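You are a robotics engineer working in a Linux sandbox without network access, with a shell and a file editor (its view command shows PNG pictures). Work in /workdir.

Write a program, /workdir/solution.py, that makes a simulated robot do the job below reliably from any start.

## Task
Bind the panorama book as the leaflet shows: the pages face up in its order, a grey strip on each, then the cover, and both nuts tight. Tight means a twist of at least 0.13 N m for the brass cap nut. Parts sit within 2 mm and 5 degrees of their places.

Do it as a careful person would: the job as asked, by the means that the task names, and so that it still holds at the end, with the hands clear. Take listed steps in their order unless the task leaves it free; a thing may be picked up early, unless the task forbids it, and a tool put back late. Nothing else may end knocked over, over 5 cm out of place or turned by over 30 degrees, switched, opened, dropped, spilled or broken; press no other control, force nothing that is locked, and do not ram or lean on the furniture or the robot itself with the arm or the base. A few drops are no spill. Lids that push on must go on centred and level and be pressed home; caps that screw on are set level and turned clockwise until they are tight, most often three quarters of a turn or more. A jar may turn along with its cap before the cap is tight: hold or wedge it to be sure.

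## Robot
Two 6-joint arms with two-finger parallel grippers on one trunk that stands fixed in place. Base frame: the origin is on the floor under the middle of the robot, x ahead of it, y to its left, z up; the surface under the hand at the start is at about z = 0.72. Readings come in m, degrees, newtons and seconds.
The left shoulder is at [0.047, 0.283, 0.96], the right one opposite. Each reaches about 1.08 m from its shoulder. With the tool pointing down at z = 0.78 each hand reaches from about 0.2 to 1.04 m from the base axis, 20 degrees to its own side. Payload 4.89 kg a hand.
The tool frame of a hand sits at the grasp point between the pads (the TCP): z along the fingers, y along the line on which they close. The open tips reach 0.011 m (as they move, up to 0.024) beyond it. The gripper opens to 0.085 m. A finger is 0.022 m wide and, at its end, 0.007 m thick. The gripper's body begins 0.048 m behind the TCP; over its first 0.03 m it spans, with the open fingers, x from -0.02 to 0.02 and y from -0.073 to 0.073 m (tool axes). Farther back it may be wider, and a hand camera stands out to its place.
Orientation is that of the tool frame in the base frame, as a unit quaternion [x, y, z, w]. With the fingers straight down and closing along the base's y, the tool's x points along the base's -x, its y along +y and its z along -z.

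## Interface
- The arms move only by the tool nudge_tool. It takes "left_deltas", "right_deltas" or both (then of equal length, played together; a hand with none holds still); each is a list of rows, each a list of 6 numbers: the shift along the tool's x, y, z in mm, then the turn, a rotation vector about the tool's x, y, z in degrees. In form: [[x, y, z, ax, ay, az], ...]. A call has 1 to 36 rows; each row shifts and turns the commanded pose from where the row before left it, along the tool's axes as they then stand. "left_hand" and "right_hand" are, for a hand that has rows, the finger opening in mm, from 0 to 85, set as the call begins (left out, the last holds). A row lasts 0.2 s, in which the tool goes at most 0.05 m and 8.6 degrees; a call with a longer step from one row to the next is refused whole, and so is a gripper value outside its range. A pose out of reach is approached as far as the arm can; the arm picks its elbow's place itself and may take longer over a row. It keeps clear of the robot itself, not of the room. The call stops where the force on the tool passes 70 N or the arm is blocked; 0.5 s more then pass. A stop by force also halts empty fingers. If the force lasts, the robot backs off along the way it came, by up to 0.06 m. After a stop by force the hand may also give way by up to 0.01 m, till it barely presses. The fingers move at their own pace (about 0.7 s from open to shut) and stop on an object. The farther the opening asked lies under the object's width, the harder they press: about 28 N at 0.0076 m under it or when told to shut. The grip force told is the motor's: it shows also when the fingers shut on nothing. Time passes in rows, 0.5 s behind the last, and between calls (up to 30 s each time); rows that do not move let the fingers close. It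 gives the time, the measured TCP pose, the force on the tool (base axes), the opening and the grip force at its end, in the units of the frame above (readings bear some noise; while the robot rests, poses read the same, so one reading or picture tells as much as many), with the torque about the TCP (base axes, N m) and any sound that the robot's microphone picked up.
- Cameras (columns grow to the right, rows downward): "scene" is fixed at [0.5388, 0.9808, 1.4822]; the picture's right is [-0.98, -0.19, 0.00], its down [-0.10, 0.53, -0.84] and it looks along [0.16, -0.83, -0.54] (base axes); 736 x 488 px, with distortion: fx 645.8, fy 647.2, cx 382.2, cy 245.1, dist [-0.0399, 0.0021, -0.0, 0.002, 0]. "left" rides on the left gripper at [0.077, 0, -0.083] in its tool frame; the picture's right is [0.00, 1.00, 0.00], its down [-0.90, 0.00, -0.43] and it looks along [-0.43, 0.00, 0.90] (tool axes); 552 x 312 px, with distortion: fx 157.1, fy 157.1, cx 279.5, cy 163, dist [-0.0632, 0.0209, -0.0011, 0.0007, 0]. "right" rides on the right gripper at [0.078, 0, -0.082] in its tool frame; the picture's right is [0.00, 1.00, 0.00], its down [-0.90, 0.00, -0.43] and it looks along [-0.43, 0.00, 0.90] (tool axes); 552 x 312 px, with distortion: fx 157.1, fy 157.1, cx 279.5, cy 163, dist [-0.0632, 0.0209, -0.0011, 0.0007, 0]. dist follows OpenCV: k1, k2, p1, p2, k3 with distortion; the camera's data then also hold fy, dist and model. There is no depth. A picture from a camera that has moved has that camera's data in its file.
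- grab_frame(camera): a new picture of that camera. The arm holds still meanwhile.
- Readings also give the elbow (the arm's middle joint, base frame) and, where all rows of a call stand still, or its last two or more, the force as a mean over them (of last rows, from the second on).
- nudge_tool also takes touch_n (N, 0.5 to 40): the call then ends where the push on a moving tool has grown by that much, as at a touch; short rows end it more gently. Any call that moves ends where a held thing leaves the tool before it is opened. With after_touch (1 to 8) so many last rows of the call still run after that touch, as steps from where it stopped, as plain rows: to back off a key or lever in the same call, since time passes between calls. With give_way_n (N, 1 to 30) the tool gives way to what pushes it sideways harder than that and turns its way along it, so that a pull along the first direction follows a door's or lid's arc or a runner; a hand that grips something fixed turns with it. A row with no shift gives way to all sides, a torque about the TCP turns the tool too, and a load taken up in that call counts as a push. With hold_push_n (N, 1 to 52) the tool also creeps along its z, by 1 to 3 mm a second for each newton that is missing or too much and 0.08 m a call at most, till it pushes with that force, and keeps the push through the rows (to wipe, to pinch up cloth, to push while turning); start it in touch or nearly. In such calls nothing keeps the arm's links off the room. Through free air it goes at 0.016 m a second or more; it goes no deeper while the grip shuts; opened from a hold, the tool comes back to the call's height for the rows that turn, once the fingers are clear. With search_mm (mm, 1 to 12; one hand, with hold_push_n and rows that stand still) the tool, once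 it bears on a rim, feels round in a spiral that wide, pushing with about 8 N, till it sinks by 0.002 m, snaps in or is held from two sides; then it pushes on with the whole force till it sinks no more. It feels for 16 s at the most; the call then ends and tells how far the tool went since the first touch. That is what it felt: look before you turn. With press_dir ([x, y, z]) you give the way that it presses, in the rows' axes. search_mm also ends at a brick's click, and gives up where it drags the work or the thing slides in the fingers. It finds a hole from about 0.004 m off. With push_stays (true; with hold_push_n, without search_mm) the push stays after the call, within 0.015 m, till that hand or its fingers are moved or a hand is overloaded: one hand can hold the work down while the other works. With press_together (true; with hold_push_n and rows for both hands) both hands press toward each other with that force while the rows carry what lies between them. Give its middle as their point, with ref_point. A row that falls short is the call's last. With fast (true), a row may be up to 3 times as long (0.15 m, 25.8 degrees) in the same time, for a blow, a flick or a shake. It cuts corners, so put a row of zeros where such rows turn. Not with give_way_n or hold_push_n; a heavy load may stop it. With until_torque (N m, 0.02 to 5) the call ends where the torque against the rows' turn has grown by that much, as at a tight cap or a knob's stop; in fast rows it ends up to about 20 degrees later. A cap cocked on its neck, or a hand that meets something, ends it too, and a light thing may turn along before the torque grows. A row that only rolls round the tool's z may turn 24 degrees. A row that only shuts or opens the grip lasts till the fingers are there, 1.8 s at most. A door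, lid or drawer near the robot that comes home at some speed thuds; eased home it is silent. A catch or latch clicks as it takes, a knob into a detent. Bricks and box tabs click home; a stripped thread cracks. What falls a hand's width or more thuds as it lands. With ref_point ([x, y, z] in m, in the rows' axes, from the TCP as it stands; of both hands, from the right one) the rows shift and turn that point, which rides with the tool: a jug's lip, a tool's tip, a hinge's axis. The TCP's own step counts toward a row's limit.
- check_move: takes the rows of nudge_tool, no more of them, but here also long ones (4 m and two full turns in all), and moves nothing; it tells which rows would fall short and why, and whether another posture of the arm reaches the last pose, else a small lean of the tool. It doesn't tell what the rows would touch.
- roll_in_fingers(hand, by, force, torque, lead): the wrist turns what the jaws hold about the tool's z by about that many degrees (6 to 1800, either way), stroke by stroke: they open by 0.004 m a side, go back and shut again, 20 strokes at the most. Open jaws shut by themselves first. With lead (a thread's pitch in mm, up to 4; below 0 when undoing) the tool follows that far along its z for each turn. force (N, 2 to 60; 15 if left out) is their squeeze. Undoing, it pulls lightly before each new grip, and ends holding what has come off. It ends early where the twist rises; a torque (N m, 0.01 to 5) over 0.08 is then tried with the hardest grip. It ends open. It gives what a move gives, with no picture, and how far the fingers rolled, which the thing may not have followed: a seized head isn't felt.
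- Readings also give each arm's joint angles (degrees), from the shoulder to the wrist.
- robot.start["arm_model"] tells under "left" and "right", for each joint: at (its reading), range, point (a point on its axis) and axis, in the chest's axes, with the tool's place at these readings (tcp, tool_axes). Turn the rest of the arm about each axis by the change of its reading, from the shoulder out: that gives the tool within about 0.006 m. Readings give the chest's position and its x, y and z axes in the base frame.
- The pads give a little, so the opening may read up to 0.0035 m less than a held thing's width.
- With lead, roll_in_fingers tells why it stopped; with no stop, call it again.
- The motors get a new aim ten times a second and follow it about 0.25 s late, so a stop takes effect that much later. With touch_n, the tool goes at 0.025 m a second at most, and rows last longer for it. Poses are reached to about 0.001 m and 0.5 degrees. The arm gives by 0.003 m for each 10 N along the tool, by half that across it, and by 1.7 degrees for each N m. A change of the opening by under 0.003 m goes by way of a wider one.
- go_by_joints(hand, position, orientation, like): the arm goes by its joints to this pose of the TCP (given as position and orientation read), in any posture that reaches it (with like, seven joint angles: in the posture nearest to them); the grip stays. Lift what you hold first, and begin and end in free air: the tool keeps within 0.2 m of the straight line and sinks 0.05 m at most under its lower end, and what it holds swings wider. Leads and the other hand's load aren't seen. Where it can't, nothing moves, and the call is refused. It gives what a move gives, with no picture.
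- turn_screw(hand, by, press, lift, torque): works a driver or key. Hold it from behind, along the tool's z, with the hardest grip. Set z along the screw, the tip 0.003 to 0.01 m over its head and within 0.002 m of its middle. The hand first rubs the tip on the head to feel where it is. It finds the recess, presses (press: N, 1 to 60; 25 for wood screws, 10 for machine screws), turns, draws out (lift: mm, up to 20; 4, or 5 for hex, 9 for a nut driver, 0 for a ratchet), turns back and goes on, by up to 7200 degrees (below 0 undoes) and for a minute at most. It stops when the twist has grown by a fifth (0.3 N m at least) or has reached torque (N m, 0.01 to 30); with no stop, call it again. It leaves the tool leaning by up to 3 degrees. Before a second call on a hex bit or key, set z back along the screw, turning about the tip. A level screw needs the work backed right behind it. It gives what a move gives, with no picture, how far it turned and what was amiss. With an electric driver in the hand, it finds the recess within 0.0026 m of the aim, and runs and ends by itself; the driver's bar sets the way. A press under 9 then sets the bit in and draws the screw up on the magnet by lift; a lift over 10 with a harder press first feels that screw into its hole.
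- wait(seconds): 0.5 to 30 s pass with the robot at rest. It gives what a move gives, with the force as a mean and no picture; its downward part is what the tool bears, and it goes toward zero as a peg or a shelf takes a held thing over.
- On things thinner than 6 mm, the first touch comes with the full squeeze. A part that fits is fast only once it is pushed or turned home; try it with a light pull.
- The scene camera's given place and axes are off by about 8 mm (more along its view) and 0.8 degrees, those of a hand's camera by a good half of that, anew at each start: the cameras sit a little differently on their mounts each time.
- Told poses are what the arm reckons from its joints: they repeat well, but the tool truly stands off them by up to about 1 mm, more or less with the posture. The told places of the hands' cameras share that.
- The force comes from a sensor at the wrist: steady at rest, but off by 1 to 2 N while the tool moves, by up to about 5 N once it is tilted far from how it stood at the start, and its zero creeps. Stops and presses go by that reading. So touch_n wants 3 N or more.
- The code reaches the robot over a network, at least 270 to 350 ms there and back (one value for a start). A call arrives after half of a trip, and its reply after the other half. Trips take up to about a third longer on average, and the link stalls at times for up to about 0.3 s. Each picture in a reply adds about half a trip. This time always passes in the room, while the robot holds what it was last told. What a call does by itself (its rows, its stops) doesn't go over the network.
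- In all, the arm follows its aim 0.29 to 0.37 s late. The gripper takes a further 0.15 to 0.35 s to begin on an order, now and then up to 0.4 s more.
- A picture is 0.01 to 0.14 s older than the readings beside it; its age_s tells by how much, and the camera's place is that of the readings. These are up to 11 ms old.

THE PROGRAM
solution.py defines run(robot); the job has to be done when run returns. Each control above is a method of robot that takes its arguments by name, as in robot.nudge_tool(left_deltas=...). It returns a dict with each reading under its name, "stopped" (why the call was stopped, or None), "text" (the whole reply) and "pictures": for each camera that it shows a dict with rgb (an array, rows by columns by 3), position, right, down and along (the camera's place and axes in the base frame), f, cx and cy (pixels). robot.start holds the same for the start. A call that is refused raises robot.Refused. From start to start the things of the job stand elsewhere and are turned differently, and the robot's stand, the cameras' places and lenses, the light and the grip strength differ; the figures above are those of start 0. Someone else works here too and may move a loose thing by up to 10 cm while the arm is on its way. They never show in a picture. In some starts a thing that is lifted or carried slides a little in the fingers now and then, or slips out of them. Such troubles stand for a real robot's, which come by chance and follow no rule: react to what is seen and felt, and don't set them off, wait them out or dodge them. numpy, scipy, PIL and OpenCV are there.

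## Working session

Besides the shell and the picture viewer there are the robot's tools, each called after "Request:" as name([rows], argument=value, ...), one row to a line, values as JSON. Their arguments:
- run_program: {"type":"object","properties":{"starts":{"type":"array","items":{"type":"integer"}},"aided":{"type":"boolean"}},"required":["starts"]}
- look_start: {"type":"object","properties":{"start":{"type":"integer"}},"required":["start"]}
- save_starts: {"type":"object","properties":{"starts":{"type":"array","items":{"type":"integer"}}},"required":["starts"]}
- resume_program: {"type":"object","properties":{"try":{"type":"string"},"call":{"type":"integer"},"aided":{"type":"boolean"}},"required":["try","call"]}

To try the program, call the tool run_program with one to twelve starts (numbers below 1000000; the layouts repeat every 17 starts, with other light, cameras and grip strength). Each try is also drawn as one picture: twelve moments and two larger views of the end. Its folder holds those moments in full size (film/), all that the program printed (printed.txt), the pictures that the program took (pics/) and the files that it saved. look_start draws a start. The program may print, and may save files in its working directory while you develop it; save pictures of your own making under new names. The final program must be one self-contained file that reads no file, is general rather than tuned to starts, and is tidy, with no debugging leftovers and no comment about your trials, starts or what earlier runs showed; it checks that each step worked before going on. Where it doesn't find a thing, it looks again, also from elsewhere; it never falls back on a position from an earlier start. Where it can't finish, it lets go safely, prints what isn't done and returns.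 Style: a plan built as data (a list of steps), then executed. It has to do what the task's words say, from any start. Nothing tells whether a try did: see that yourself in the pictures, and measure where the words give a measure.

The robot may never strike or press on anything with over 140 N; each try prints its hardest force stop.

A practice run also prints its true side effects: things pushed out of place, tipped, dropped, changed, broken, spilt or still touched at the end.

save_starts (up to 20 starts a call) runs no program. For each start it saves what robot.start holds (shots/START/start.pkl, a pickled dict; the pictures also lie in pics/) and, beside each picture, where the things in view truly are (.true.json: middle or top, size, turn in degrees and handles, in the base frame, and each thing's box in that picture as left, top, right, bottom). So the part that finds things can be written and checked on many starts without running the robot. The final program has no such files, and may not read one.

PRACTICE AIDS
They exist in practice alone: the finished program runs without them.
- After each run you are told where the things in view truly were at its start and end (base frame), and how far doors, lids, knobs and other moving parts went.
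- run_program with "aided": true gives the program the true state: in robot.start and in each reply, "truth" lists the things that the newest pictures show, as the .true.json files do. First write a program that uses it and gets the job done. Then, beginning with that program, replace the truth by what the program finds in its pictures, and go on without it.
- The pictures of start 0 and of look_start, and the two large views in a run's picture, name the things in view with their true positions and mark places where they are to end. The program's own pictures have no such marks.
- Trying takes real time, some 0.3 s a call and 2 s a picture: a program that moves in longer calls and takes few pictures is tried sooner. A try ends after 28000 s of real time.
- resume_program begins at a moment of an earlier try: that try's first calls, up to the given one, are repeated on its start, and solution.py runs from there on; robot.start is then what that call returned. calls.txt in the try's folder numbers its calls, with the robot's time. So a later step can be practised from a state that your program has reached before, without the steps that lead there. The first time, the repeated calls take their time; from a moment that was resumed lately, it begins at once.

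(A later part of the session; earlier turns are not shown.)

```bash
cd /workdir/dev; cat t27.py | head -30; cat ds.py | head -20; (timeout 100 python3 t27.py 2>&1 | tail -20)
```

```text
from rl import *
job,view,L,P=jobat('019_start34',202)
W={0:((940,146,-92),(912,135,49),2),7:((713,-121,None),(717,-84,None),1),11:((704,-81,None),(728,-23,None),2),13:((920,4,None),(872,93,None),2),15:((924,-32,None),(934,63,None),2)}
book=job.scene.fixed['book'].pose; job.scene.things=job.scene.of_kind(*RESTS)
im=np.full((500,1500,3),255,np.uint8)
for n,(s,(a,b,k)) in enumerate(W.items()):
    T=truth_of(load(s,False)[2])
    A,B=[min((t for t in T if (t[0]=='strip')==w),key=lambda t:np.linalg.norm(t[1][:2]-x[:2])) for x,w in((a,1),(b,0))]
    rel=inverse(pose(B[1]*(1,1,0))@turn('z',B[2]['yaw']))@pose(A[1]*(1,1,0))@turn('z',A[2]['yaw'])
    st=[]
    for i in range(k+1):
        st.append(Thing(PAGE_ORDER[i],book@pose((0,0,5.5*i))))
        if i<k: st.append(Thing('strip',book@pose((0,20,5.5*i+2))))
    job.scene.stack=st; strip=Thing('strip',st[-1].pose@rel@pose((0,0,0.3)),0.5,(),st[-1].kind)
    job.scene.things=job.scene.of_kind(*RESTS)+[strip]
    t=time.time(); M=job.braced_moves(strip); print(s,fmt(rel),way_out(strip,st[-1]),(rel[:3,:3]@way_out(strip,st[-1])),'%.1fs'%(time.time()-t))
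    px=lambda p:((150+300*n-(p[:,1]-book[1,3])*1.0),(200-(p[:,0]-book[0,3])*1.0))
    for th,c in((st[-1],(0,160,0)),(strip,(0,0,0)),(job.scene.fixed['book'],(200,150,0))):
        for box in th.shape.solids: cv2.polylines(im,[cv2.convexHull(np.c_[px(apply(th.pose,corners(box)))].astype(np.int32))],True,c,1)
    for m in M:
        print('   ',m.arm.side,'%.1f'%m.cost,fmt(inverse(m.grasp.hold)@FINGERS_DOWN),m.grasp.opening,'| brace',fmt(inverse(book)@m.brace@pose((0,0,24))),yaw_and_lean(m.brace)[0].round(),np.degrees(yaw_and_lean(m.brace)[1]).round(),clearances([m.brace],m.tool).round())
    if M:
        m=min(M,key=lambda m:m.cost)
        for tl in (m.tool,m.brace): cv2.circle(im,tuple(np.c_[px(apply(tl,[(0,0,24)]))][0].astype(int)),5,(255,0,0),2)
save('a',im[50:400])
import pickle,glob,os,time,sys,numpy as np
for _f in sorted(glob.glob('/workdir/src/*.py')): exec(compile(open(_f).read(),_f,'exec'))
np.set_printoptions(precision=2,suppress=True,linewidth=190)
def rundir(s): return sorted(glob.glob('/workdir/runs/00[678]_start%d'%(s+17)))[0]
def meas(r,h): return pose(np.array(r[h+'_position'])*1000,Rotation.from_quat(r[h+'_orientation']).as_matrix())
def rd(p): return cv2.imread(p)[:,:,::-1].copy()
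def load(d,calib=True):
    if isinstance(d,int): d=rundir(d)
    L=pickle.load(open(d+'/rec.pkl','rb')); s=L[0][2]; cams={}; V={'left':[],'right':[]}; last=s; T={}
    for h in V: s['pictures'][h]['rgb']=rd(d+'/pics/000_%s.png'%h); cams[h]=Camera(s['pictures'][h],meas(s,h))
    fs=sorted(f for f in glob.glob(d+'/pics/*.png') if not os.path.basename(f).startswith('000_')); i=0
    for n,(name,k,r,tag) in enumerate(L):
        for t in r.get('truth') or []: T[(t['name'],tuple(t['centre']))]=t
        if name=='grab_frame':
            h=k['camera']; p=r['pictures'][h]; p['rgb']=rd(fs[i]); assert h in fs[i]; i+=1
            v=View(p,cams[h],last[h+'_gripper_width']*1000,meas(last,h)[:3,3]); v.tag=tag; v.call=n; v.side=h; v.last=last; V[h].append(v)
        elif 'left_position' in r: last=r
    c='/workdir/dev/cache/cal_'+os.path.basename(d)+'.pkl'
    if calib:
        if os.path.exists(c):
0 (26.7 -13.9 0.0 | -0.0 -0.0 -141.0) [-11.65  43.47   0.  ] [ 36.41 -26.45   0.  ] 0.4s
    right 4.2 (-66.8 0.0 25.5 | -0.0 -16.0 -0.0) 26.0 | brace (0.0 -4.0 18.4 | 0.0 170.0 -0.0) -90.0 [-10.  -0.] [28.]
    left 4.5 (61.8 -0.0 25.5 | 25.1 -0.0 178.2) 22.0 | brace (30.0 -4.0 22.0 | -173.9 0.0 46.6) 90.0 [30. -0.] [36.]
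7 (5.1 -36.9 0.0 | 0.0 0.0 15.0) [ -5.13 -14.1    0.  ] [ -1.31 -14.94   0.  ] 1.4s
    left 4.0 (-56.8 0.0 25.5 | -0.0 -16.0 -0.0) 22.0 | brace (0.0 -4.0 14.8 | -177.3 0.0 31.3) 90.0 [20. -0.] [36.]
11 (-55.7 29.0 0.0 | -0.0 -0.0 -96.0) [ -5.18 -19.32   0.  ] [-18.67   7.17   0.  ] 3.5s
    left 0.6 (-16.9 0.0 23.6 | 12.6 0.0 179.6) 26.0 | brace (30.0 -4.0 23.3 | -170.2 0.0 58.6) 90.0 [38. -0.] [28.]
13 (73.2 -69.8 0.0 | 0.0 0.0 124.0) [-10.    17.32   0.  ] [ -8.77 -17.98   0.  ] 5.0s
    right 0.0 (-0.0 -0.0 22.8 | 0.0 -0.0 0.0) 26.0 | brace (0.0 -4.0 22.0 | 0.0 150.0 -0.0) -90.0 [-30.  -0.] [34.]
15 (94.8 11.6 0.0 | -0.0 -0.0 -158.0) [14.79 31.72  0.  ] [ -1.83 -34.95   0.  ] 3.5s
    right 0.0 (-0.0 0.0 23.0 | -0.0 -0.0 0.0) 26.0 | brace (0.0 -4.0 20.3 | 0.0 160.0 -0.0) -90.0 [-20.  -0.] [46.]
```

```bash
cd /workdir/dev; ls src_041 | head -3; sed 's#/workdir/src/\*#/workdir/dev/src_041/*#' ds.py > /tmp/ds.py; cp rl.py t27.py /tmp/; (cd /tmp; PYTHONPATH=/tmp:/workdir/dev timeout 100 python3 /tmp/t27.py 2>&1 | tail -12); cd /workdir; python3 dev/mk.py final; python3 /tmp/lint.py; cp solution.py dev/final_042.py; cp -r src dev/src_042; diff dev/final_041.py solution.py
```

```text
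10_base.py
20_camera.py
30_shapes.py
Traceback (most recent call last):
  File "/tmp/t27.py", line 1, in <module>
    from rl import *
  File "/tmp/rl.py", line 1, in <module>
    from ds import *
  File "/tmp/ds.py", line 2, in <module>
    for _f in sorted(glob.glob('/workdir/dev/src_041/*.py')): exec(compile(open(_f).read(),_f,'exec'))
                                                              ~~~~^^^^^^^^^^^^^^^^^^^^^^^^^^^^^^^^^^^^
  File "/workdir/dev/src_041/10_base.py", line 12, in <module>
    import cv2
ModuleNotFoundError: No module named 'cv2'
unused method Binder thread
unused method Binder screw
unused method Binder tighten
unused method Binder withdraw
unused run
undefined []
[]
['            print(f"Stopped: {trouble}. Not done:", "; ".join(" ".join(map(str, left.values())) for left in steps[index:]))', '    print("The book is bound.")']
blank3 [] 2236
503c503,504
< SHAPES["book"] = Shape([(-X - 11, X + 11, -35, 35, -BED, 0), (-X - 11, -X, -35, 35, 0, 10), (X, X + 11, -35, 35, 0, 10)]
---
> SHAPES["book"] = Shape([(-X, X, -Y - 1, Y + 1, -BED, 0), (-X, 14 - X, -35, 35, -BED, 0), (X - 14, X, -35, 35, -BED, 0),
>                         (-X - 11, -X, -35, 35, -BED, 10), (X, X + 11, -35, 35, -BED, 10)]
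1207a1209
>                         *(lattice((-12, 0, 12), [min(half + out, 73)], [tip - rise]) for out, rise in ((28, 44), (34, 51))),
1299c1301
<         grid = lattice([0], spins, (0, -6, 6, -12, 12), range(-40, 41, 8), (0, 180) if thing.tumble else [0])
---
>         grid = lattice((0, -6, 6), spins, (0, -6, 6, -12, 12), range(-40, 41, 8), (0, 180) if thing.tumble else [0])
1336c1338
<                  + 0.8 * np.maximum(3.3 - bite, 0) ** 2 + bool(thing.tumble) * (40 - pitch) / 5)
---
>                  + 0.8 * np.maximum(3.3 - bite, 0) ** 2 + bool(thing.tumble) * (40 - pitch) / 5 + (thing.kind == "nut") * np.abs(offset))
1445c1447
<         points = np.vstack([gripper_points(width) for width in (arm.opening, opening or arm.opening)]
---
>         points = np.vstack([gripper_points(width) for width in (arm.opening, opening) if width is not None]
1646c1648
<             elif thing.kind in ("strip", "nut") and self.rests_moved < REST_STROKE / 3 and crowds(self.scene.fixed["book"], thing, 22):
---
>             elif thing.kind in ("strip", "nut") and self.rests_moved < REST_STROKE / 3 and crowds(self.scene.fixed["book"], thing, 26):
1698c1700
<         keel = shape.sole * (1, 1 - 3 / shape.corners[:, 1].max(), 1)
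---
>         keel, hand = shape.sole * (1, 1 - 3 / shape.corners[:, 1].max(), 1), gripper_points(np.ptp(shape.corners[:, 1]) + 6)
1707c1709
<                     and any(arm.posture(take)[0] > 15 for take in takes for arm in self.arms)):
---
>                     and any(arm.posture(take)[0] > 15 and relief.room(take, hand, 2) > -2.5 for take in takes for arm in self.arms)):
```

```bash
cd /workdir/dev; sed 's#/workdir/src/\*#/workdir/dev/src_041/*#' ds.py > ds41.py; sed 's/from ds import/from ds41 import/' rl.py > rl41.py; sed 's/from rl import/from rl41 import/' t27.py > t27b.py; timeout 100 python3 t27b.py 2>&1 | tail -12 | cut -c1-150; rm /tmp/ds.py /tmp/rl.py /tmp/t27.py; grep -n "self.travel(" ../src/50_job.py | cut -c1-150
```

```text
0 (26.7 -13.9 0.0 | -0.0 -0.0 -141.0) [-11.65  43.47   0.  ] [ 36.41 -26.45   0.  ] 0.4s
    right 4.2 (-66.8 0.0 25.5 | -0.0 -16.0 -0.0) 26.0 | brace (0.0 -4.0 18.4 | 0.0 170.0 -0.0) -90.0 [-10.  -0.] [28.]
    left 4.5 (61.8 -0.0 25.5 | 25.1 -0.0 178.2) 22.0 | brace (30.0 -4.0 22.0 | -173.9 0.0 46.6) 90.0 [30. -0.] [36.]
7 (5.1 -36.9 0.0 | 0.0 0.0 15.0) [ -5.13 -14.1    0.  ] [ -1.31 -14.94   0.  ] 0.9s
    left 4.0 (-56.8 0.0 25.5 | -0.0 -16.0 -0.0) 22.0 | brace (0.0 -4.0 14.8 | -177.3 0.0 31.3) 90.0 [20. -0.] [36.]
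11 (-55.7 29.0 0.0 | -0.0 -0.0 -96.0) [ -5.18 -19.32   0.  ] [-18.67   7.17   0.  ] 2.9s
    left 0.6 (-16.9 0.0 23.6 | 12.6 0.0 179.6) 26.0 | brace (30.0 -4.0 23.3 | -170.2 0.0 58.6) 90.0 [38. -0.] [28.]
13 (73.2 -69.8 0.0 | 0.0 0.0 124.0) [-10.    17.32   0.  ] [ -8.77 -17.98   0.  ] 4.0s
    right 0.0 (-0.0 -0.0 22.8 | 0.0 -0.0 0.0) 26.0 | brace (0.0 -4.0 22.0 | 0.0 150.0 -0.0) -90.0 [-30.  -0.] [34.]
15 (94.8 11.6 0.0 | -0.0 -0.0 -158.0) [14.79 31.72  0.  ] [ -1.83 -34.95   0.  ] 3.1s
    right 0.0 (-0.0 0.0 23.0 | -0.0 -0.0 0.0) 26.0 | brace (0.0 -4.0 20.3 | 0.0 160.0 -0.0) -90.0 [-20.  -0.] [46.]
70:            self.travel(arm, tool, WIDE)
346:        self.travel(arm, arm.drawn_in(shifted(move.tool, UP * 25)), 0)
392:        self.travel(arm, arm.drawn_in(grasp.tool @ pose((0, 0, -25))), grasp.opening)
602:        self.travel(arm, shifted(tool, UP * 15))
701:            self.travel(arm, arm.drawn_in(shifted(hover, UP * 6) @ inverse(arm.load.hold)))
765:        self.travel(arm, arm.drawn_in(shifted(hover, UP * 6) @ inverse(arm.load.hold)))
789:            self.travel(arm, arm.drawn_in(shifted(tool, UP * 22)), NUT_WIDTH + 9)
```

```bash
cd /workdir/runs; for d in 038_start1* 041_start1*; do echo $d L$(( ${d##*start} % 17 )) $(wc -l < $d/calls.txt) $(ls $d/pics/*.png | wc -l) $(stat -c '%w %y' $d | cut -c12-19,48-56) $(stat -c %y $d/calls.txt | cut -c12-19); done; nproc
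```

```text
038_start100 L15 778 195 11:25:4912:53:33. 00:00:00
038_start101 L16 604 189 11:25:4411:57:18. 00:00:00
038_start102 L0 933 217 11:24:5313:15:29. 00:00:00
038_start103 L1 747 245 11:25:2012:01:20. 00:00:00
038_start104 L2 554 173 11:25:2311:54:02. 00:00:00
038_start105 L3 692 227 11:24:5611:56:33. 00:00:00
038_start106 L4 550 169 11:25:2411:55:10. 00:00:00
038_start107 L5 648 219 11:25:1811:58:17. 00:00:00
038_start108 L6 954 405 11:24:5611:59:44. 00:00:00
038_start109 L7 730 220 11:25:4712:12:14. 00:00:00
038_start110 L8 657 201 11:25:4712:00:31. 00:00:00
038_start111 L9 858 294 11:24:5612:11:02. 00:00:00
041_start112 L10 839 327 13:43:4514:14:18. 00:00:00
041_start113 L11 616 199 13:43:2414:13:23. 00:00:00
041_start114 L12 593 181 13:43:4614:11:08. 00:00:00
041_start115 L13 672 206 13:43:2414:26:36. 00:00:00
041_start116 L14 559 177 13:43:2414:11:17. 00:00:00
041_start125 L6 772 306 13:43:2414:17:52. 00:00:00
2
```

```bash
cd /workdir/runs; for d in *_start*; do s=${d##*start}; s=${s%%[^0-9]*}; l=$((s % 17)); if [ $l = 11 -o $l = 6 -o $l = 15 ]; then echo $d L$l $(wc -l < $d/calls.txt) $(( ($(stat -c %Y $d) - $(stat -c %W $d))/60 ))min; fi; done | tail -20; grep -c DEV /workdir/solution.py
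```

```text
019_start40 L6 840 22min
027_start45 L11 557 27min
027_start49 L15 445 39min
027_start57 L6 536 18min
030_start49 L15 668 56min
030_start57 L6 634 20min
033_start57 L6 501 14min
034_start57 L6 507 2min
036_start62 L11 633 39min
036_start66 L15 381 21min
036_start74 L6 703 44min
037_start66 L15 804 103min
037_start79 L11 586 34min
037_start83 L15 1277 180min
037_start91 L6 716 38min
038_start100 L15 778 87min
038_start108 L6 954 34min
040_start108 L6 647 16min
041_start113 L11 616 29min
041_start125 L6 772 34min
0
```

Request:
run_program(starts=[118,120,121,122,123,124,126,127,128,129,130,142])

```text
start 118: the program ran to its end; ended at 1585 s after 677 calls; force stops 0; side effects: none; picture: runs/042_start118/film.png
truly, at the start (base frame, m): red album page middle [0.901, 0.32, 0.74], turned 49.0 degrees; spacer strip middle [0.606, 0.157, 0.722], turned -92.0 degrees; yellow album page middle [0.677, -0.159, 0.741], turned 92.0 degrees; spacer strip middle [0.951, 0.055, 0.722], turned -117.0 degrees; green album page middle [0.75, 0.286, 0.737], turned 62.0 degrees; spacer strip middle [0.698, 0.0, 0.739], turned 0.0 degrees; blue album page middle [0.886, -0.322, 0.731], turned -160.0 degrees; spacer strip middle [0.67, -0.167, 0.738], turned -121.0 degrees; purple album page middle [0.719, 0.071, 0.74], turned -160.0 degrees; spacer strip middle [0.848, -0.155, 0.736], turned 105.0 degrees; front album cover middle [0.93, -0.156, 0.722], turned 86.0 degrees; brass cap nut middle [0.966, -0.003, 0.726], turned 115.0 degrees; brass cap nut middle [0.936, -0.248, 0.726], turned -42.0 degrees; cover rest middle [0.755, -0.235, 0.728], turned -90.0 degrees; strip rest middle [0.698, 0.0, 0.728], turned 0.0 degrees; page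 rest middle [0.792, 0.296, 0.728], turned -106.0 degrees
truly, at the end (base frame, m): red album page middle [0.84, 0.0, 0.744], turned -90.0 degrees; spacer strip middle [0.86, 0.0, 0.745], turned -90.0 degrees; yellow album page middle [0.841, 0.0, 0.749], turned -90.0 degrees; spacer strip middle [0.86, 0.0, 0.766], turned -90.0 degrees; green album page middle [0.84, 0.0, 0.755], turned -90.0 degrees; spacer strip middle [0.86, 0.0, 0.761], turned 90.0 degrees; blue album page middle [0.84, 0.0, 0.76], turned -90.0 degrees; spacer strip middle [0.86, 0.0, 0.75], turned -90.0 degrees; purple album page middle [0.84, 0.001, 0.766], turned -90.0 degrees; spacer strip middle [0.86, 0.0, 0.756], turned 90.0 degrees; front album cover middle [0.84, 0.001, 0.77], turned -90.0 degrees; brass cap nut middle [0.86, -0.045, 0.778], turned 11.0 degrees; brass cap nut middle [0.86, 0.045, 0.778], turned 94.0 degrees; red clip cup middle [0.67, 0.61, 0.741], turned -90.0 degrees; green clip cup middle [0.67, 0.695, 0.741], turned -90.0 degrees; yellow felt pen middle [0.8, 0.626, 0.795], turned -90.0 degrees
The book is bound.

start 120: the program ran to its end; ended at 1664 s after 697 calls; force stops 0; side effects: none; picture: runs/042_start120/film.png
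truly, at the start (base frame, m): red album page middle [0.898, 0.252, 0.733], turned 88.0 degrees; spacer strip middle [0.698, 0.093, 0.739], turned 0.0 degrees; yellow album page middle [0.708, -0.128, 0.733], turned -24.0 degrees; spacer strip middle [0.6, 0.041, 0.722], turned 95.0 degrees; green album page middle [0.712, 0.302, 0.738], turned -68.0 degrees; spacer strip middle [0.766, 0.109, 0.738], turned 172.0 degrees; blue album page middle [0.883, -0.258, 0.736], turned 107.0 degrees; spacer strip middle [0.914, 0.104, 0.723], turned 10.0 degrees; purple album page middle [0.691, 0.012, 0.74], turned -150.0 degrees; spacer strip middle [0.825, -0.098, 0.738], turned 31.0 degrees; front album cover middle [0.661, -0.349, 0.737], turned 114.0 degrees; brass cap nut middle [0.909, -0.123, 0.726], turned -69.0 degrees; brass cap nut middle [0.922, -0.023, 0.726], turned -61.0 degrees; page rest middle [0.756, 0.269, 0.728], turned -93.0 degrees; cover rest middle [0.755, -0.286, 0.728], turned -71.0 degrees; strip rest middle [0.698, 0.0, 0.728], turned 0.0 degrees
truly, at the end (base frame, m): red album page middle [0.839, -0.001, 0.744], turned -90.0 degrees; spacer strip middle [0.86, -0.001, 0.75], turned -90.0 degrees; yellow album page middle [0.84, -0.001, 0.749], turned -90.0 degrees; spacer strip middle [0.86, -0.001, 0.766], turned -90.0 degrees; green album page middle [0.839, -0.001, 0.755], turned -90.0 degrees; spacer strip middle [0.859, -0.001, 0.756], turned -90.0 degrees; blue album page middle [0.839, 0.0, 0.76], turned -90.0 degrees; spacer strip middle [0.86, 0.0, 0.761], turned -90.0 degrees; purple album page middle [0.839, 0.0, 0.766], turned -90.0 degrees; spacer strip middle [0.859, -0.001, 0.745], turned -90.0 degrees; front album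 cover middle [0.84, 0.0, 0.77], turned -90.0 degrees; brass cap nut middle [0.86, 0.044, 0.778], turned 33.0 degrees; brass cap nut middle [0.86, -0.046, 0.778], turned 55.0 degrees; yellow felt pen middle [0.8, 0.626, 0.795], turned -90.0 degrees; orange felt pen middle [0.8, 0.674, 0.795], turned -90.0 degrees; red felt pen middle [0.85, 0.626, 0.795], turned -90.0 degrees
The book is bound.

start 121: the program ran to its end; ended at 1439 s after 616 calls; force stops 0; side effects: none; picture: runs/042_start121/film.png
truly, at the start (base frame, m): red album page middle [0.877, 0.312, 0.74], turned 2.0 degrees; spacer strip middle [0.694, 0.055, 0.739], turned -3.0 degrees; yellow album page middle [0.677, -0.109, 0.742], turned -23.0 degrees; spacer strip middle [0.691, 0.008, 0.739], turned -3.0 degrees; green album page middle [0.661, 0.27, 0.74], turned -96.0 degrees; spacer strip middle [0.907, 0.163, 0.722], turned 94.0 degrees; blue album page middle [0.884, -0.307, 0.74], turned 76.0 degrees; spacer strip middle [0.685, -0.084, 0.739], turned -8.0 degrees; purple album page middle [0.748, 0.261, 0.74], turned -96.0 degrees; spacer strip middle [0.917, -0.016, 0.722], turned 76.0 degrees; front album cover middle [0.697, -0.283, 0.735], turned 176.0 degrees; brass cap nut middle [0.861, 0.132, 0.726], turned -73.0 degrees; brass cap nut middle [0.935, 0.108, 0.726], turned 54.0 degrees; cover rest middle [0.771, -0.287, 0.728], turned -108.0 degrees; strip rest middle [0.688, -0.039, 0.728], turned -3.0 degrees; page rest middle [0.748, 0.261, 0.728], turned -96.0 degrees
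truly, at the end (base frame, m): red album page middle [0.84, 0.0, 0.744], turned -90.0 degrees; spacer strip middle [0.86, -0.001, 0.745], turned 90.0 degrees; yellow album page middle [0.839, 0.0, 0.749], turned -90.0 degrees; spacer strip middle [0.86, 0.0, 0.75], turned -90.0 degrees; green album page middle [0.84, 0.0, 0.755], turned -90.0 degrees; spacer strip middle [0.86, 0.0, 0.761], turned 90.0 degrees; blue album page middle [0.84, 0.0, 0.76], turned -90.0 degrees; spacer strip middle [0.86, 0.0, 0.756], turned 90.0 degrees; purple album page middle [0.84, 0.0, 0.766], turned -90.0 degrees; spacer strip middle [0.86, 0.0, 0.766], turned 90.0 degrees; front album cover middle [0.84, 0.0, 0.77], turned -90.0 degrees; brass cap nut middle [0.86, 0.045, 0.778], turned 157.0 degrees; brass cap nut middle [0.86, -0.045, 0.778], turned 97.0 degrees; red felt pen middle [0.85, 0.626, 0.795], turned -90.0 degrees; blue felt pen middle [0.85, 0.674, 0.795], turned -90.0 degrees
The book is bound.

start 122: the program ran to its end; ended at 1291 s after 574 calls; force stops 0; side effects: none; picture: runs/042_start122/film.png
truly, at the start (base frame, m): red album page middle [0.866, 0.179, 0.74], turned 56.0 degrees; spacer strip middle [0.656, 0.003, 0.735], turned -100.0 degrees; yellow album page middle [0.714, -0.049, 0.736], turned -118.0 degrees; spacer strip middle [0.7, 0.122, 0.731], turned 171.0 degrees; green album page middle [0.662, 0.146, 0.74], turned -89.0 degrees; spacer strip middle [0.6, -0.04, 0.722], turned 89.0 degrees; blue album page middle [0.917, -0.083, 0.723], turned -91.0 degrees; spacer strip middle [0.605, 0.142, 0.722], turned 84.0 degrees; purple album page middle [0.745, 0.274, 0.738], turned -85.0 degrees; spacer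 strip middle [0.628, -0.165, 0.731], turned -117.0 degrees; front album cover middle [0.827, -0.331, 0.734], turned -96.0 degrees; brass cap nut middle [0.816, -0.101, 0.726], turned 12.0 degrees; brass cap nut middle [0.899, 0.04, 0.726], turned -138.0 degrees; cover rest middle [0.755, -0.235, 0.728], turned -90.0 degrees; page rest middle [0.755, 0.235, 0.728], turned -90.0 degrees; strip rest middle [0.698, 0.0, 0.728], turned 0.0 degrees
truly, at the end (base frame, m): red album page middle [0.84, -0.001, 0.744], turned -90.0 degrees; spacer strip middle [0.86, 0.0, 0.766], turned -90.0 degrees; yellow album page middle [0.839, 0.0, 0.749], turned -90.0 degrees; spacer strip middle [0.86, 0.0, 0.756], turned -90.0 degrees; green album page middle [0.84, 0.0, 0.755], turned -90.0 degrees; spacer strip middle [0.86, 0.0, 0.75], turned -90.0 degrees; blue album page middle [0.84, 0.0, 0.76], turned -90.0 degrees; spacer strip middle [0.86, 0.0, 0.745], turned -90.0 degrees; purple album page middle [0.84, 0.0, 0.766], turned -90.0 degrees; spacer strip middle [0.86, 0.0, 0.761], turned 90.0 degrees; front album cover middle [0.84, 0.0, 0.77], turned -90.0 degrees; brass cap nut middle [0.86, 0.044, 0.778], turned 168.0 degrees; brass cap nut middle [0.86, -0.046, 0.778], turned 13.0 degrees; red felt pen middle [0.85, 0.626, 0.795], turned -90.0 degrees; blue felt pen middle [0.85, 0.674, 0.795], turned -90.0 degrees
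The book is bound.

start 123: the program ran to its end; ended at 1383 s after 594 calls; force stops 0; side effects: none; picture: runs/042_start123/film.png
truly, at the start (base frame, m): red album page middle [0.912, 0.216, 0.737], turned -133.0 degrees; spacer strip middle [0.76, 0.081, 0.722], turned 176.0 degrees; yellow album page middle [0.88, -0.297, 0.732], turned 38.0 degrees; spacer strip middle [0.694, -0.153, 0.739], turned 172.0 degrees; green album page middle [0.708, 0.179, 0.74], turned -87.0 degrees; spacer strip middle [0.698, -0.05, 0.739], turned 0.0 degrees; blue album page middle [0.681, 0.026, 0.74], turned -28.0 degrees; spacer strip middle [0.727, -0.188, 0.722], turned 7.0 degrees; purple album page middle [0.785, 0.238, 0.74], turned 87.0 degrees; spacer strip middle [0.723, -0.137, 0.736], turned 170.0 degrees; front album cover middle [0.696, -0.283, 0.735], turned 147.0 degrees; brass cap nut middle [0.637, 0.224, 0.726], turned -50.0 degrees; brass cap nut middle [0.946, -0.156, 0.726], turned -81.0 degrees; cover rest middle [0.733, -0.294, 0.728], turned -93.0 degrees; page rest middle [0.795, 0.183, 0.728], turned -87.0 degrees; strip rest middle [0.698, -0.05, 0.728], turned 0.0 degrees
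truly, at the end (base frame, m): red album page middle [0.84, -0.05, 0.744], turned -90.0 degrees; spacer strip middle [0.86, -0.049, 0.761], turned -90.0 degrees; yellow album page middle [0.84, -0.05, 0.749], turned -90.0 degrees; spacer strip middle [0.86, -0.05, 0.745], turned 90.0 degrees; green album page middle [0.84, -0.05, 0.755], turned -90.0 degrees; spacer strip middle [0.86, -0.05, 0.75], turned 90.0 degrees; blue album page middle [0.84, -0.05, 0.76], turned -90.0 degrees; spacer strip middle [0.861, -0.049, 0.766], turned 90.0 degrees; purple album page middle [0.84, -0.049, 0.766], turned -90.0 degrees; spacer strip middle [0.86, -0.05, 0.756], turned 90.0 degrees; front album cover middle [0.84, -0.049, 0.77], turned -91.0 degrees; brass cap nut middle [0.86, -0.005, 0.778], turned 156.0 degrees; brass cap nut middle [0.86, -0.095, 0.778], turned -55.0 degrees; red clip cup middle [0.67, 0.56, 0.741], turned -90.0 degrees; green clip cup middle [0.67, 0.645, 0.741], turned -90.0 degrees; pen ring middle [0.67, 0.75, 0.728], turned -78.0 degrees
The book is bound.

start 124: the program ran to its end; ended at 1773 s after 763 calls; force stops 0; side effects: none; picture: runs/042_start124/film.png
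truly, at the start (base frame, m): red album page middle [0.915, 0.092, 0.74], turned 109.0 degrees; spacer strip middle [1.007, -0.069, 0.722], turned 80.0 degrees; yellow album page middle [0.805, -0.435, 0.74], turned -90.0 degrees; spacer strip middle [0.663, -0.222, 0.722], turned 89.0 degrees; green album page middle [0.703, -0.057, 0.74], turned -61.0 degrees; spacer strip middle [0.645, -0.148, 0.726], turned -122.0 degrees; blue album page middle [0.95, -0.356, 0.735], turned -127.0 degrees; spacer strip middle [0.769, -0.252, 0.736], turned 15.0 degrees; purple album page middle [0.805, 0.035, 0.74], turned -90.0 degrees; spacer strip middle [0.797, -0.159, 0.735], turned 90.0 degrees; front album cover middle [0.717, -0.435, 0.739], turned -90.0 degrees; brass cap nut middle [0.866, -0.072, 0.726], turned -148.0 degrees; brass cap nut middle [0.939, -0.27, 0.726], turned 51.0 degrees; page rest middle [0.805, 0.035, 0.728], turned -90.0 degrees; strip rest middle [0.748, -0.2, 0.728], turned 0.0 degrees; cover rest middle [0.805, -0.435, 0.728], turned -90.0 degrees
truly, at the end (base frame, m): red album page middle [0.89, -0.2, 0.744], turned -90.0 degrees; yellow album page middle [0.89, -0.2, 0.749], turned -90.0 degrees; green album page middle [0.889, -0.2, 0.755], turned -90.0 degrees; blue album page middle [0.889, -0.2, 0.76], turned -90.0 degrees; purple album page middle [0.889, -0.2, 0.766], turned -90.0 degrees; front album cover middle [0.89, -0.2, 0.77], turned -90.0 degrees; brass cap nut middle [0.91, -0.155, 0.778], turned 106.0 degrees; pen ring middle [0.72, 0.6, 0.728], turned -78.0 degrees; green clip cup middle [0.72, 0.495, 0.741], turned -90.0 degrees; red clip cup middle [0.72, 0.41, 0.741], turned -90.0 degrees; orange felt pen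 middle [0.85, 0.474, 0.795], turned -90.0 degrees
The book is bound.

start 126: the program ran to its end; ended at 1871 s after 695 calls; force stops 0; side effects: none; picture: runs/042_start126/film.png
truly, at the start (base frame, m): red album page middle [0.925, 0.17, 0.723], turned 62.0 degrees; spacer strip middle [0.59, 0.211, 0.722], turned -91.0 degrees; yellow album page middle [0.717, -0.084, 0.74], turned -14.0 degrees; spacer strip middle [0.655, 0.097, 0.736], turned -36.0 degrees; green album page middle [0.67, 0.24, 0.74], turned -90.0 degrees; spacer strip middle [0.713, -0.121, 0.73], turned 1.0 degrees; blue album page middle [0.907, -0.31, 0.736], turned -13.0 degrees; spacer strip middle [0.714, 0.026, 0.736], turned 47.0 degrees; purple album page middle [0.81, 0.163, 0.738], turned -89.0 degrees; spacer strip middle [0.932, -0.132, 0.722], turned -108.0 degrees; front album cover middle [0.631, -0.246, 0.736], turned -87.0 degrees; brass cap nut middle [0.952, 0.123, 0.726], turned 119.0 degrees; brass cap nut middle [0.899, 0.04, 0.726], turned 149.0 degrees; cover rest middle [0.761, -0.246, 0.728], turned -89.0 degrees; page rest middle [0.758, 0.24, 0.728], turned -90.0 degrees; strip rest middle [0.689, 0.017, 0.728], turned 2.0 degrees
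truly, at the end (base frame, m): red album page middle [0.84, -0.001, 0.744], turned -90.0 degrees; spacer strip middle [0.859, 0.0, 0.756], turned 90.0 degrees; yellow album page middle [0.84, 0.0, 0.749], turned -90.0 degrees; spacer strip middle [0.86, 0.0, 0.761], turned -90.0 degrees; green album page middle [0.84, 0.0, 0.755], turned -90.0 degrees; spacer strip middle [0.86, 0.0, 0.766], turned -90.0 degrees; blue album page middle [0.839, 0.0, 0.76], turned -90.0 degrees; spacer strip middle [0.86, -0.001, 0.745], turned -90.0 degrees; purple album page middle [0.84, 0.0, 0.766], turned -90.0 degrees; spacer strip middle [0.86, -0.001, 0.75], turned -90.0 degrees; front album cover middle [0.84, 0.0, 0.77], turned -90.0 degrees; brass cap nut middle [0.86, -0.045, 0.778], turned -81.0 degrees; brass cap nut middle [0.86, 0.045, 0.778], turned 25.0 degrees; red clip cup middle [0.67, 0.61, 0.741], turned -90.0 degrees; green clip cup middle [0.67, 0.695, 0.741], turned -90.0 degrees; yellow felt pen middle [0.8, 0.626, 0.795], turned -90.0 degrees
The book is bound.

start 127: the program ran to its end; ended at 1314 s after 587 calls; force stops 0; side effects: none; picture: runs/042_start127/film.png
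truly, at the start (base frame, m): red album page middle [0.707, 0.144, 0.742], turned -7.0 degrees; spacer strip middle [0.817, 0.264, 0.737], turned -120.0 degrees; yellow album page middle [0.777, -0.334, 0.74], turned -81.0 degrees; spacer strip middle [0.682, 0.016, 0.736], turned -8.0 degrees; green album page middle [0.911, 0.148, 0.723], turned -90.0 degrees; spacer strip middle [0.667, 0.149, 0.735], turned 167.0 degrees; blue album page middle [0.863, -0.263, 0.74], turned 116.0 degrees; spacer strip middle [0.711, -0.096, 0.739], turned 3.0 degrees; purple album page middle [0.698, -0.07, 0.742], turned -32.0 degrees; spacer strip middle [0.913, -0.06, 0.722], turned -99.0 degrees; front album cover middle [0.681, -0.298, 0.739], turned 93.0 degrees; brass cap nut middle [0.992, -0.072, 0.726], turned 90.0 degrees; brass cap nut middle [0.985, 0.002, 0.726], turned 15.0 degrees; cover rest middle [0.777, -0.334, 0.728], turned -81.0 degrees; page rest middle [0.751, 0.193, 0.728], turned -88.0 degrees; strip rest middle [0.708, -0.049, 0.728], turned 3.0 degrees
truly, at the end (base frame, m): red album page middle [0.84, -0.051, 0.744], turned -90.0 degrees; yellow album page middle [0.84, -0.051, 0.749], turned -90.0 degrees; green album page middle [0.839, -0.051, 0.755], turned -90.0 degrees; blue album page middle [0.84, -0.051, 0.76], turned -90.0 degrees; purple album page middle [0.84, -0.05, 0.766], turned -90.0 degrees; front album cover middle [0.84, -0.05, 0.77], turned -90.0 degrees; brass cap nut middle [0.86, -0.006, 0.778], turned 57.0 degrees; brass cap nut middle [0.86, -0.096, 0.778], turned 45.0 degrees
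The book is bound.

start 128: the program ran to its end; ended at 1487 s after 613 calls; force stops 0; side effects: none; picture: runs/042_start128/film.png
truly, at the start (base frame, m): red album page middle [0.928, 0.201, 0.723], turned -85.0 degrees; spacer strip middle [0.862, 0.114, 0.737], turned 81.0 degrees; yellow album page middle [0.87, -0.364, 0.74], turned -151.0 degrees; spacer strip middle [0.698, -0.003, 0.739], turned 0.0 degrees; green album page middle [0.673, 0.156, 0.737], turned -94.0 degrees; spacer strip middle [0.853, -0.212, 0.733], turned 24.0 degrees; blue album page middle [0.662, -0.051, 0.738], turned -2.0 degrees; spacer strip middle [0.871, -0.325, 0.73], turned 152.0 degrees; purple album page middle [0.759, 0.14, 0.739], turned -80.0 degrees; spacer strip middle [0.942, -0.159, 0.722], turned -104.0 degrees; front album cover middle [0.67, -0.271, 0.739], turned -99.0 degrees; brass cap nut middle [0.915, -0.047, 0.726], turned 151.0 degrees; brass cap nut middle [0.961, 0.022, 0.726], turned 70.0 degrees; page rest middle [0.754, 0.185, 0.728], turned -90.0 degrees; strip rest middle [0.698, -0.05, 0.728], turned 0.0 degrees; cover rest middle [0.757, -0.285, 0.728], turned -99.0 degrees
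truly, at the end (base frame, m): red album page middle [0.84, -0.05, 0.744], turned -91.0 degrees; yellow album page middle [0.84, -0.051, 0.749], turned -90.0 degrees; green album page middle [0.84, -0.05, 0.755], turned -91.0 degrees; blue album page middle [0.84, -0.05, 0.76], turned -91.0 degrees; purple album page middle [0.84, -0.05, 0.766], turned -91.0 degrees; front album cover middle [0.841, -0.05, 0.77], turned -90.0 degrees; brass cap nut middle [0.86, -0.005, 0.778], turned -83.0 degrees; brass cap nut middle [0.86, -0.095, 0.778], turned 72.0 degrees; red clip cup middle [0.67, 0.56, 0.741], turned -90.0 degrees; green clip cup middle [0.67, 0.645, 0.741], turned -90.0 degrees; pen ring middle [0.67, 0.75, 0.728], turned -78.0 degrees; yellow felt pen middle [0.8, 0.576, 0.795], turned -90.0 degrees; orange felt pen middle [0.8, 0.624, 0.795], turned -90.0 degrees; red felt pen middle [0.85, 0.576, 0.795], turned -90.0 degrees; blue felt pen middle [0.85, 0.624, 0.795], turned -90.0 degrees; pen block middle [0.85, 0.6, 0.738], turned -90.0 degrees
The book is bound.

start 129: the program ran to its end; ended at 2183 s after 972 calls; force stops 0; side effects: none; picture: runs/042_start129/film.png
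truly, at the start (base frame, m): red album page middle [0.94, 0.088, 0.723], turned 78.0 degrees; spacer strip middle [0.802, 0.194, 0.739], turned 46.0 degrees; yellow album page middle [0.942, -0.256, 0.723], turned -77.0 degrees; spacer strip middle [0.685, -0.114, 0.735], turned 25.0 degrees; green album page middle [0.651, 0.031, 0.739], turned 133.0 degrees; spacer strip middle [0.698, -0.05, 0.739], turned 0.0 degrees; blue album page middle [0.797, -0.278, 0.738], turned 34.0 degrees; spacer strip middle [0.652, -0.099, 0.738], turned -163.0 degrees; purple album page middle [0.668, 0.222, 0.737], turned -137.0 degrees; spacer strip middle [0.752, -0.237, 0.741], turned -48.0 degrees; front album cover middle [0.647, -0.297, 0.739], turned 90.0 degrees; brass cap nut middle [0.801, -0.147, 0.726], turned -162.0 degrees; brass cap nut middle [0.942, -0.083, 0.726], turned 110.0 degrees; page rest middle [0.726, 0.201, 0.728], turned -93.0 degrees; cover rest middle [0.757, -0.302, 0.728], turned -91.0 degrees; strip rest middle [0.698, -0.05, 0.728], turned 0.0 degrees
truly, at the end (base frame, m): red album page middle [0.839, -0.051, 0.744], turned -90.0 degrees; spacer strip middle [0.86, -0.051, 0.75], turned -90.0 degrees; yellow album page middle [0.84, -0.051, 0.749], turned -90.0 degrees; spacer strip middle [0.86, -0.051, 0.761], turned 90.0 degrees; green album page middle [0.839, -0.051, 0.755], turned -90.0 degrees; spacer strip middle [0.86, -0.051, 0.745], turned 90.0 degrees; blue album page middle [0.84, -0.051, 0.76], turned -90.0 degrees; spacer strip middle [0.86, -0.051, 0.756], turned 90.0 degrees; purple album page middle [0.84, -0.051, 0.766], turned -90.0 degrees; spacer strip middle [0.86, -0.051, 0.767], turned -90.0 degrees; front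 album cover middle [0.84, -0.051, 0.77], turned -89.0 degrees; brass cap nut middle [0.86, -0.006, 0.778], turned 75.0 degrees; brass cap nut middle [1.025, 0.025, 0.729], turned 16.0 degrees; red clip cup middle [0.67, 0.56, 0.741], turned -90.0 degrees; green clip cup middle [0.67, 0.645, 0.741], turned -90.0 degrees; pen ring middle [0.67, 0.75, 0.728], turned -78.0 degrees
Stopped: found no nut part that can be taken. Not done: screw 1; tighten 1; tighten 0; tighten 1; withdraw

start 130: the program ran to its end; ended at 1337 s after 593 calls; force stops 0; side effects: none; picture: runs/042_start130/film.png
truly, at the start (base frame, m): red album page middle [0.944, 0.204, 0.725], turned -1.0 degrees; spacer strip middle [0.624, 0.128, 0.739], turned 71.0 degrees; yellow album page middle [0.779, -0.26, 0.739], turned -128.0 degrees; spacer strip middle [0.935, 0.134, 0.722], turned -122.0 degrees; green album page middle [0.728, -0.023, 0.739], turned 95.0 degrees; spacer strip middle [0.677, -0.174, 0.722], turned -5.0 degrees; blue album page middle [0.941, -0.25, 0.723], turned -72.0 degrees; spacer strip middle [0.962, 0.043, 0.722], turned 91.0 degrees; purple album page middle [0.765, 0.217, 0.74], turned -100.0 degrees; spacer strip middle [0.704, -0.081, 0.739], turned -1.0 degrees; front album cover middle [0.628, -0.379, 0.739], turned 98.0 degrees; brass cap nut middle [0.803, 0.062, 0.726], turned 170.0 degrees; brass cap nut middle [0.805, -0.179, 0.726], turned 121.0 degrees; cover rest middle [0.729, -0.307, 0.728], turned -85.0 degrees; strip rest middle [0.692, -0.051, 0.728], turned -5.0 degrees; back album cover middle [0.84, -0.05, 0.757], turned -90.0 degrees
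truly, at the end (base frame, m): red album page middle [0.839, -0.051, 0.744], turned -90.0 degrees; spacer strip middle [0.86, -0.051, 0.745], turned -89.0 degrees; yellow album page middle [0.84, -0.051, 0.749], turned -90.0 degrees; spacer strip middle [0.86, -0.051, 0.75], turned 90.0 degrees; green album page middle [0.84, -0.05, 0.755], turned -90.0 degrees; spacer strip middle [0.859, -0.051, 0.761], turned 90.0 degrees; blue album page middle [0.839, -0.05, 0.76], turned -90.0 degrees; spacer strip middle [0.86, -0.051, 0.766], turned 90.0 degrees; purple album page middle [0.84, -0.05, 0.766], turned -90.0 degrees; spacer strip middle [0.859, -0.05, 0.756], turned -90.0 degrees; front album cover middle [0.84, -0.05, 0.77], turned -90.0 degrees; brass cap nut middle [0.86, -0.006, 0.778], turned -57.0 degrees; brass cap nut middle [0.86, -0.096, 0.778], turned 20.0 degrees; red clip cup middle [0.67, 0.56, 0.741], turned -90.0 degrees
The book is bound.

start 142: the program ran to its end; ended at 1864 s after 825 calls; force stops 0; side effects: none; picture: runs/042_start142/film.png
truly, at the start (base frame, m): red album page middle [0.867, 0.28, 0.734], turned -92.0 degrees; spacer strip middle [0.66, 0.144, 0.738], turned -140.0 degrees; yellow album page middle [0.733, -0.282, 0.74], turned -91.0 degrees; spacer strip middle [0.867, 0.111, 0.726], turned -14.0 degrees; green album page middle [0.693, 0.272, 0.735], turned 180.0 degrees; spacer strip middle [0.621, -0.1, 0.722], turned 91.0 degrees; blue album page middle [0.809, -0.332, 0.739], turned -90.0 degrees; spacer strip middle [0.781, -0.056, 0.728], turned 91.0 degrees; purple album page middle [0.66, 0.029, 0.739], turned 176.0 degrees; spacer strip middle [0.705, -0.147, 0.739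], turned 1.0 degrees; front album cover middle [0.623, -0.264, 0.739], turned -65.0 degrees; brass cap nut middle [0.933, 0.053, 0.726], turned -52.0 degrees; brass cap nut middle [0.902, -0.003, 0.726], turned 28.0 degrees; cover rest middle [0.733, -0.282, 0.728], turned -91.0 degrees; page rest middle [0.737, 0.199, 0.728], turned -85.0 degrees; strip rest middle [0.704, -0.053, 0.728], turned 1.0 degrees
truly, at the end (base frame, m): red album page middle [0.84, -0.051, 0.744], turned -90.0 degrees; yellow album page middle [0.84, -0.051, 0.749], turned -90.0 degrees; green album page middle [0.839, -0.051, 0.755], turned -90.0 degrees; blue album page middle [0.84, -0.05, 0.76], turned -90.0 degrees; purple album page middle [0.84, -0.051, 0.766], turned -90.0 degrees; front album cover middle [0.839, -0.05, 0.77], turned -90.0 degrees; brass cap nut middle [0.86, -0.096, 0.778], turned 46.0 degrees; brass cap nut middle [0.86, -0.006, 0.778], turned 114.0 degrees
The book is bound.
```

```bash
cd /workdir/runs; for s in 124 127 128 142 129; do echo == $s; ls 042_start$s/film | tr '\n' ' '; echo; ls 042_start$s/pics/*.png | tail -22 | xargs -n1 basename | tr '\n' ' '; echo; cat 042_start$s/printed.txt | tail -5; done
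```

```text
== 124
00_0s.png 01_41s.png 02_120s.png 03_173s.png 04_255s.png 05_419s.png 06_587s.png 07_912s.png 08_1073s.png 09_1261s.png 10_1553s.png 11_1773s.png 
689_right.png 691_right.png 695_right.png 697_right.png 699_right.png 701_right.png 703_right.png 709_right.png 711_right.png 717_right.png 719_right.png 721_right.png 727_right.png 730_right.png 732_right.png 769_right.png 771_right.png 773_right.png 790_right.png 792_right.png 805_right.png 807_right.png 
The book is bound.
== 127
00_0s.png 01_39s.png 02_98s.png 03_144s.png 04_208s.png 05_304s.png 06_432s.png 07_611s.png 08_840s.png 09_981s.png 10_1155s.png 11_1314s.png 
466_right.png 468_right.png 470_right.png 509_left.png 511_left.png 513_left.png 519_left.png 522_left.png 529_right.png 531_right.png 533_right.png 539_right.png 541_right.png 543_right.png 545_right.png 583_right.png 585_right.png 603_right.png 605_right.png 607_right.png 624_right.png 626_right.png 
The book is bound.
== 128
00_0s.png 01_40s.png 02_101s.png 03_150s.png 04_230s.png 05_365s.png 06_465s.png 07_668s.png 08_919s.png 09_1135s.png 10_1331s.png 11_1487s.png 
475_right.png 513_left.png 515_left.png 518_left.png 524_left.png 526_left.png 533_right.png 535_right.png 537_right.png 543_right.png 546_right.png 548_right.png 550_right.png 552_right.png 589_right.png 591_right.png 609_right.png 611_right.png 628_right.png 630_right.png 649_right.png 651_right.png 
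The book is bound.
== 142
00_0s.png 01_53s.png 02_118s.png 03_193s.png 04_290s.png 05_458s.png 06_639s.png 07_926s.png 08_1091s.png 09_1352s.png 10_1592s.png 11_1864s.png 
728_left.png 731_left.png 733_left.png 735_left.png 773_left.png 775_left.png 777_left.png 783_left.png 785_left.png 791_right.png 793_right.png 795_right.png 802_right.png 804_right.png 806_right.png 843_right.png 845_right.png 857_right.png 859_right.png 871_right.png 873_right.png 875_right.png 
The book is bound.
== 129
00_0s.png 01_51s.png 02_132s.png 03_210s.png 04_339s.png 05_526s.png 06_720s.png 07_936s.png 08_1157s.png 09_1435s.png 10_1776s.png 11_2183s.png 
951_right.png 953_right.png 955_right.png 957_right.png 959_right.png 961_right.png 963_right.png 965_right.png 968_left.png 970_left.png 972_left.png 974_left.png 976_left.png 978_left.png 980_left.png 982_left.png 984_left.png 986_left.png 989_left.png 991_left.png 996_right.png 998_right.png 
Stopped: found no nut part that can be taken. Not done: screw 1; tighten 1; tighten 0; tighten 1; withdraw
```

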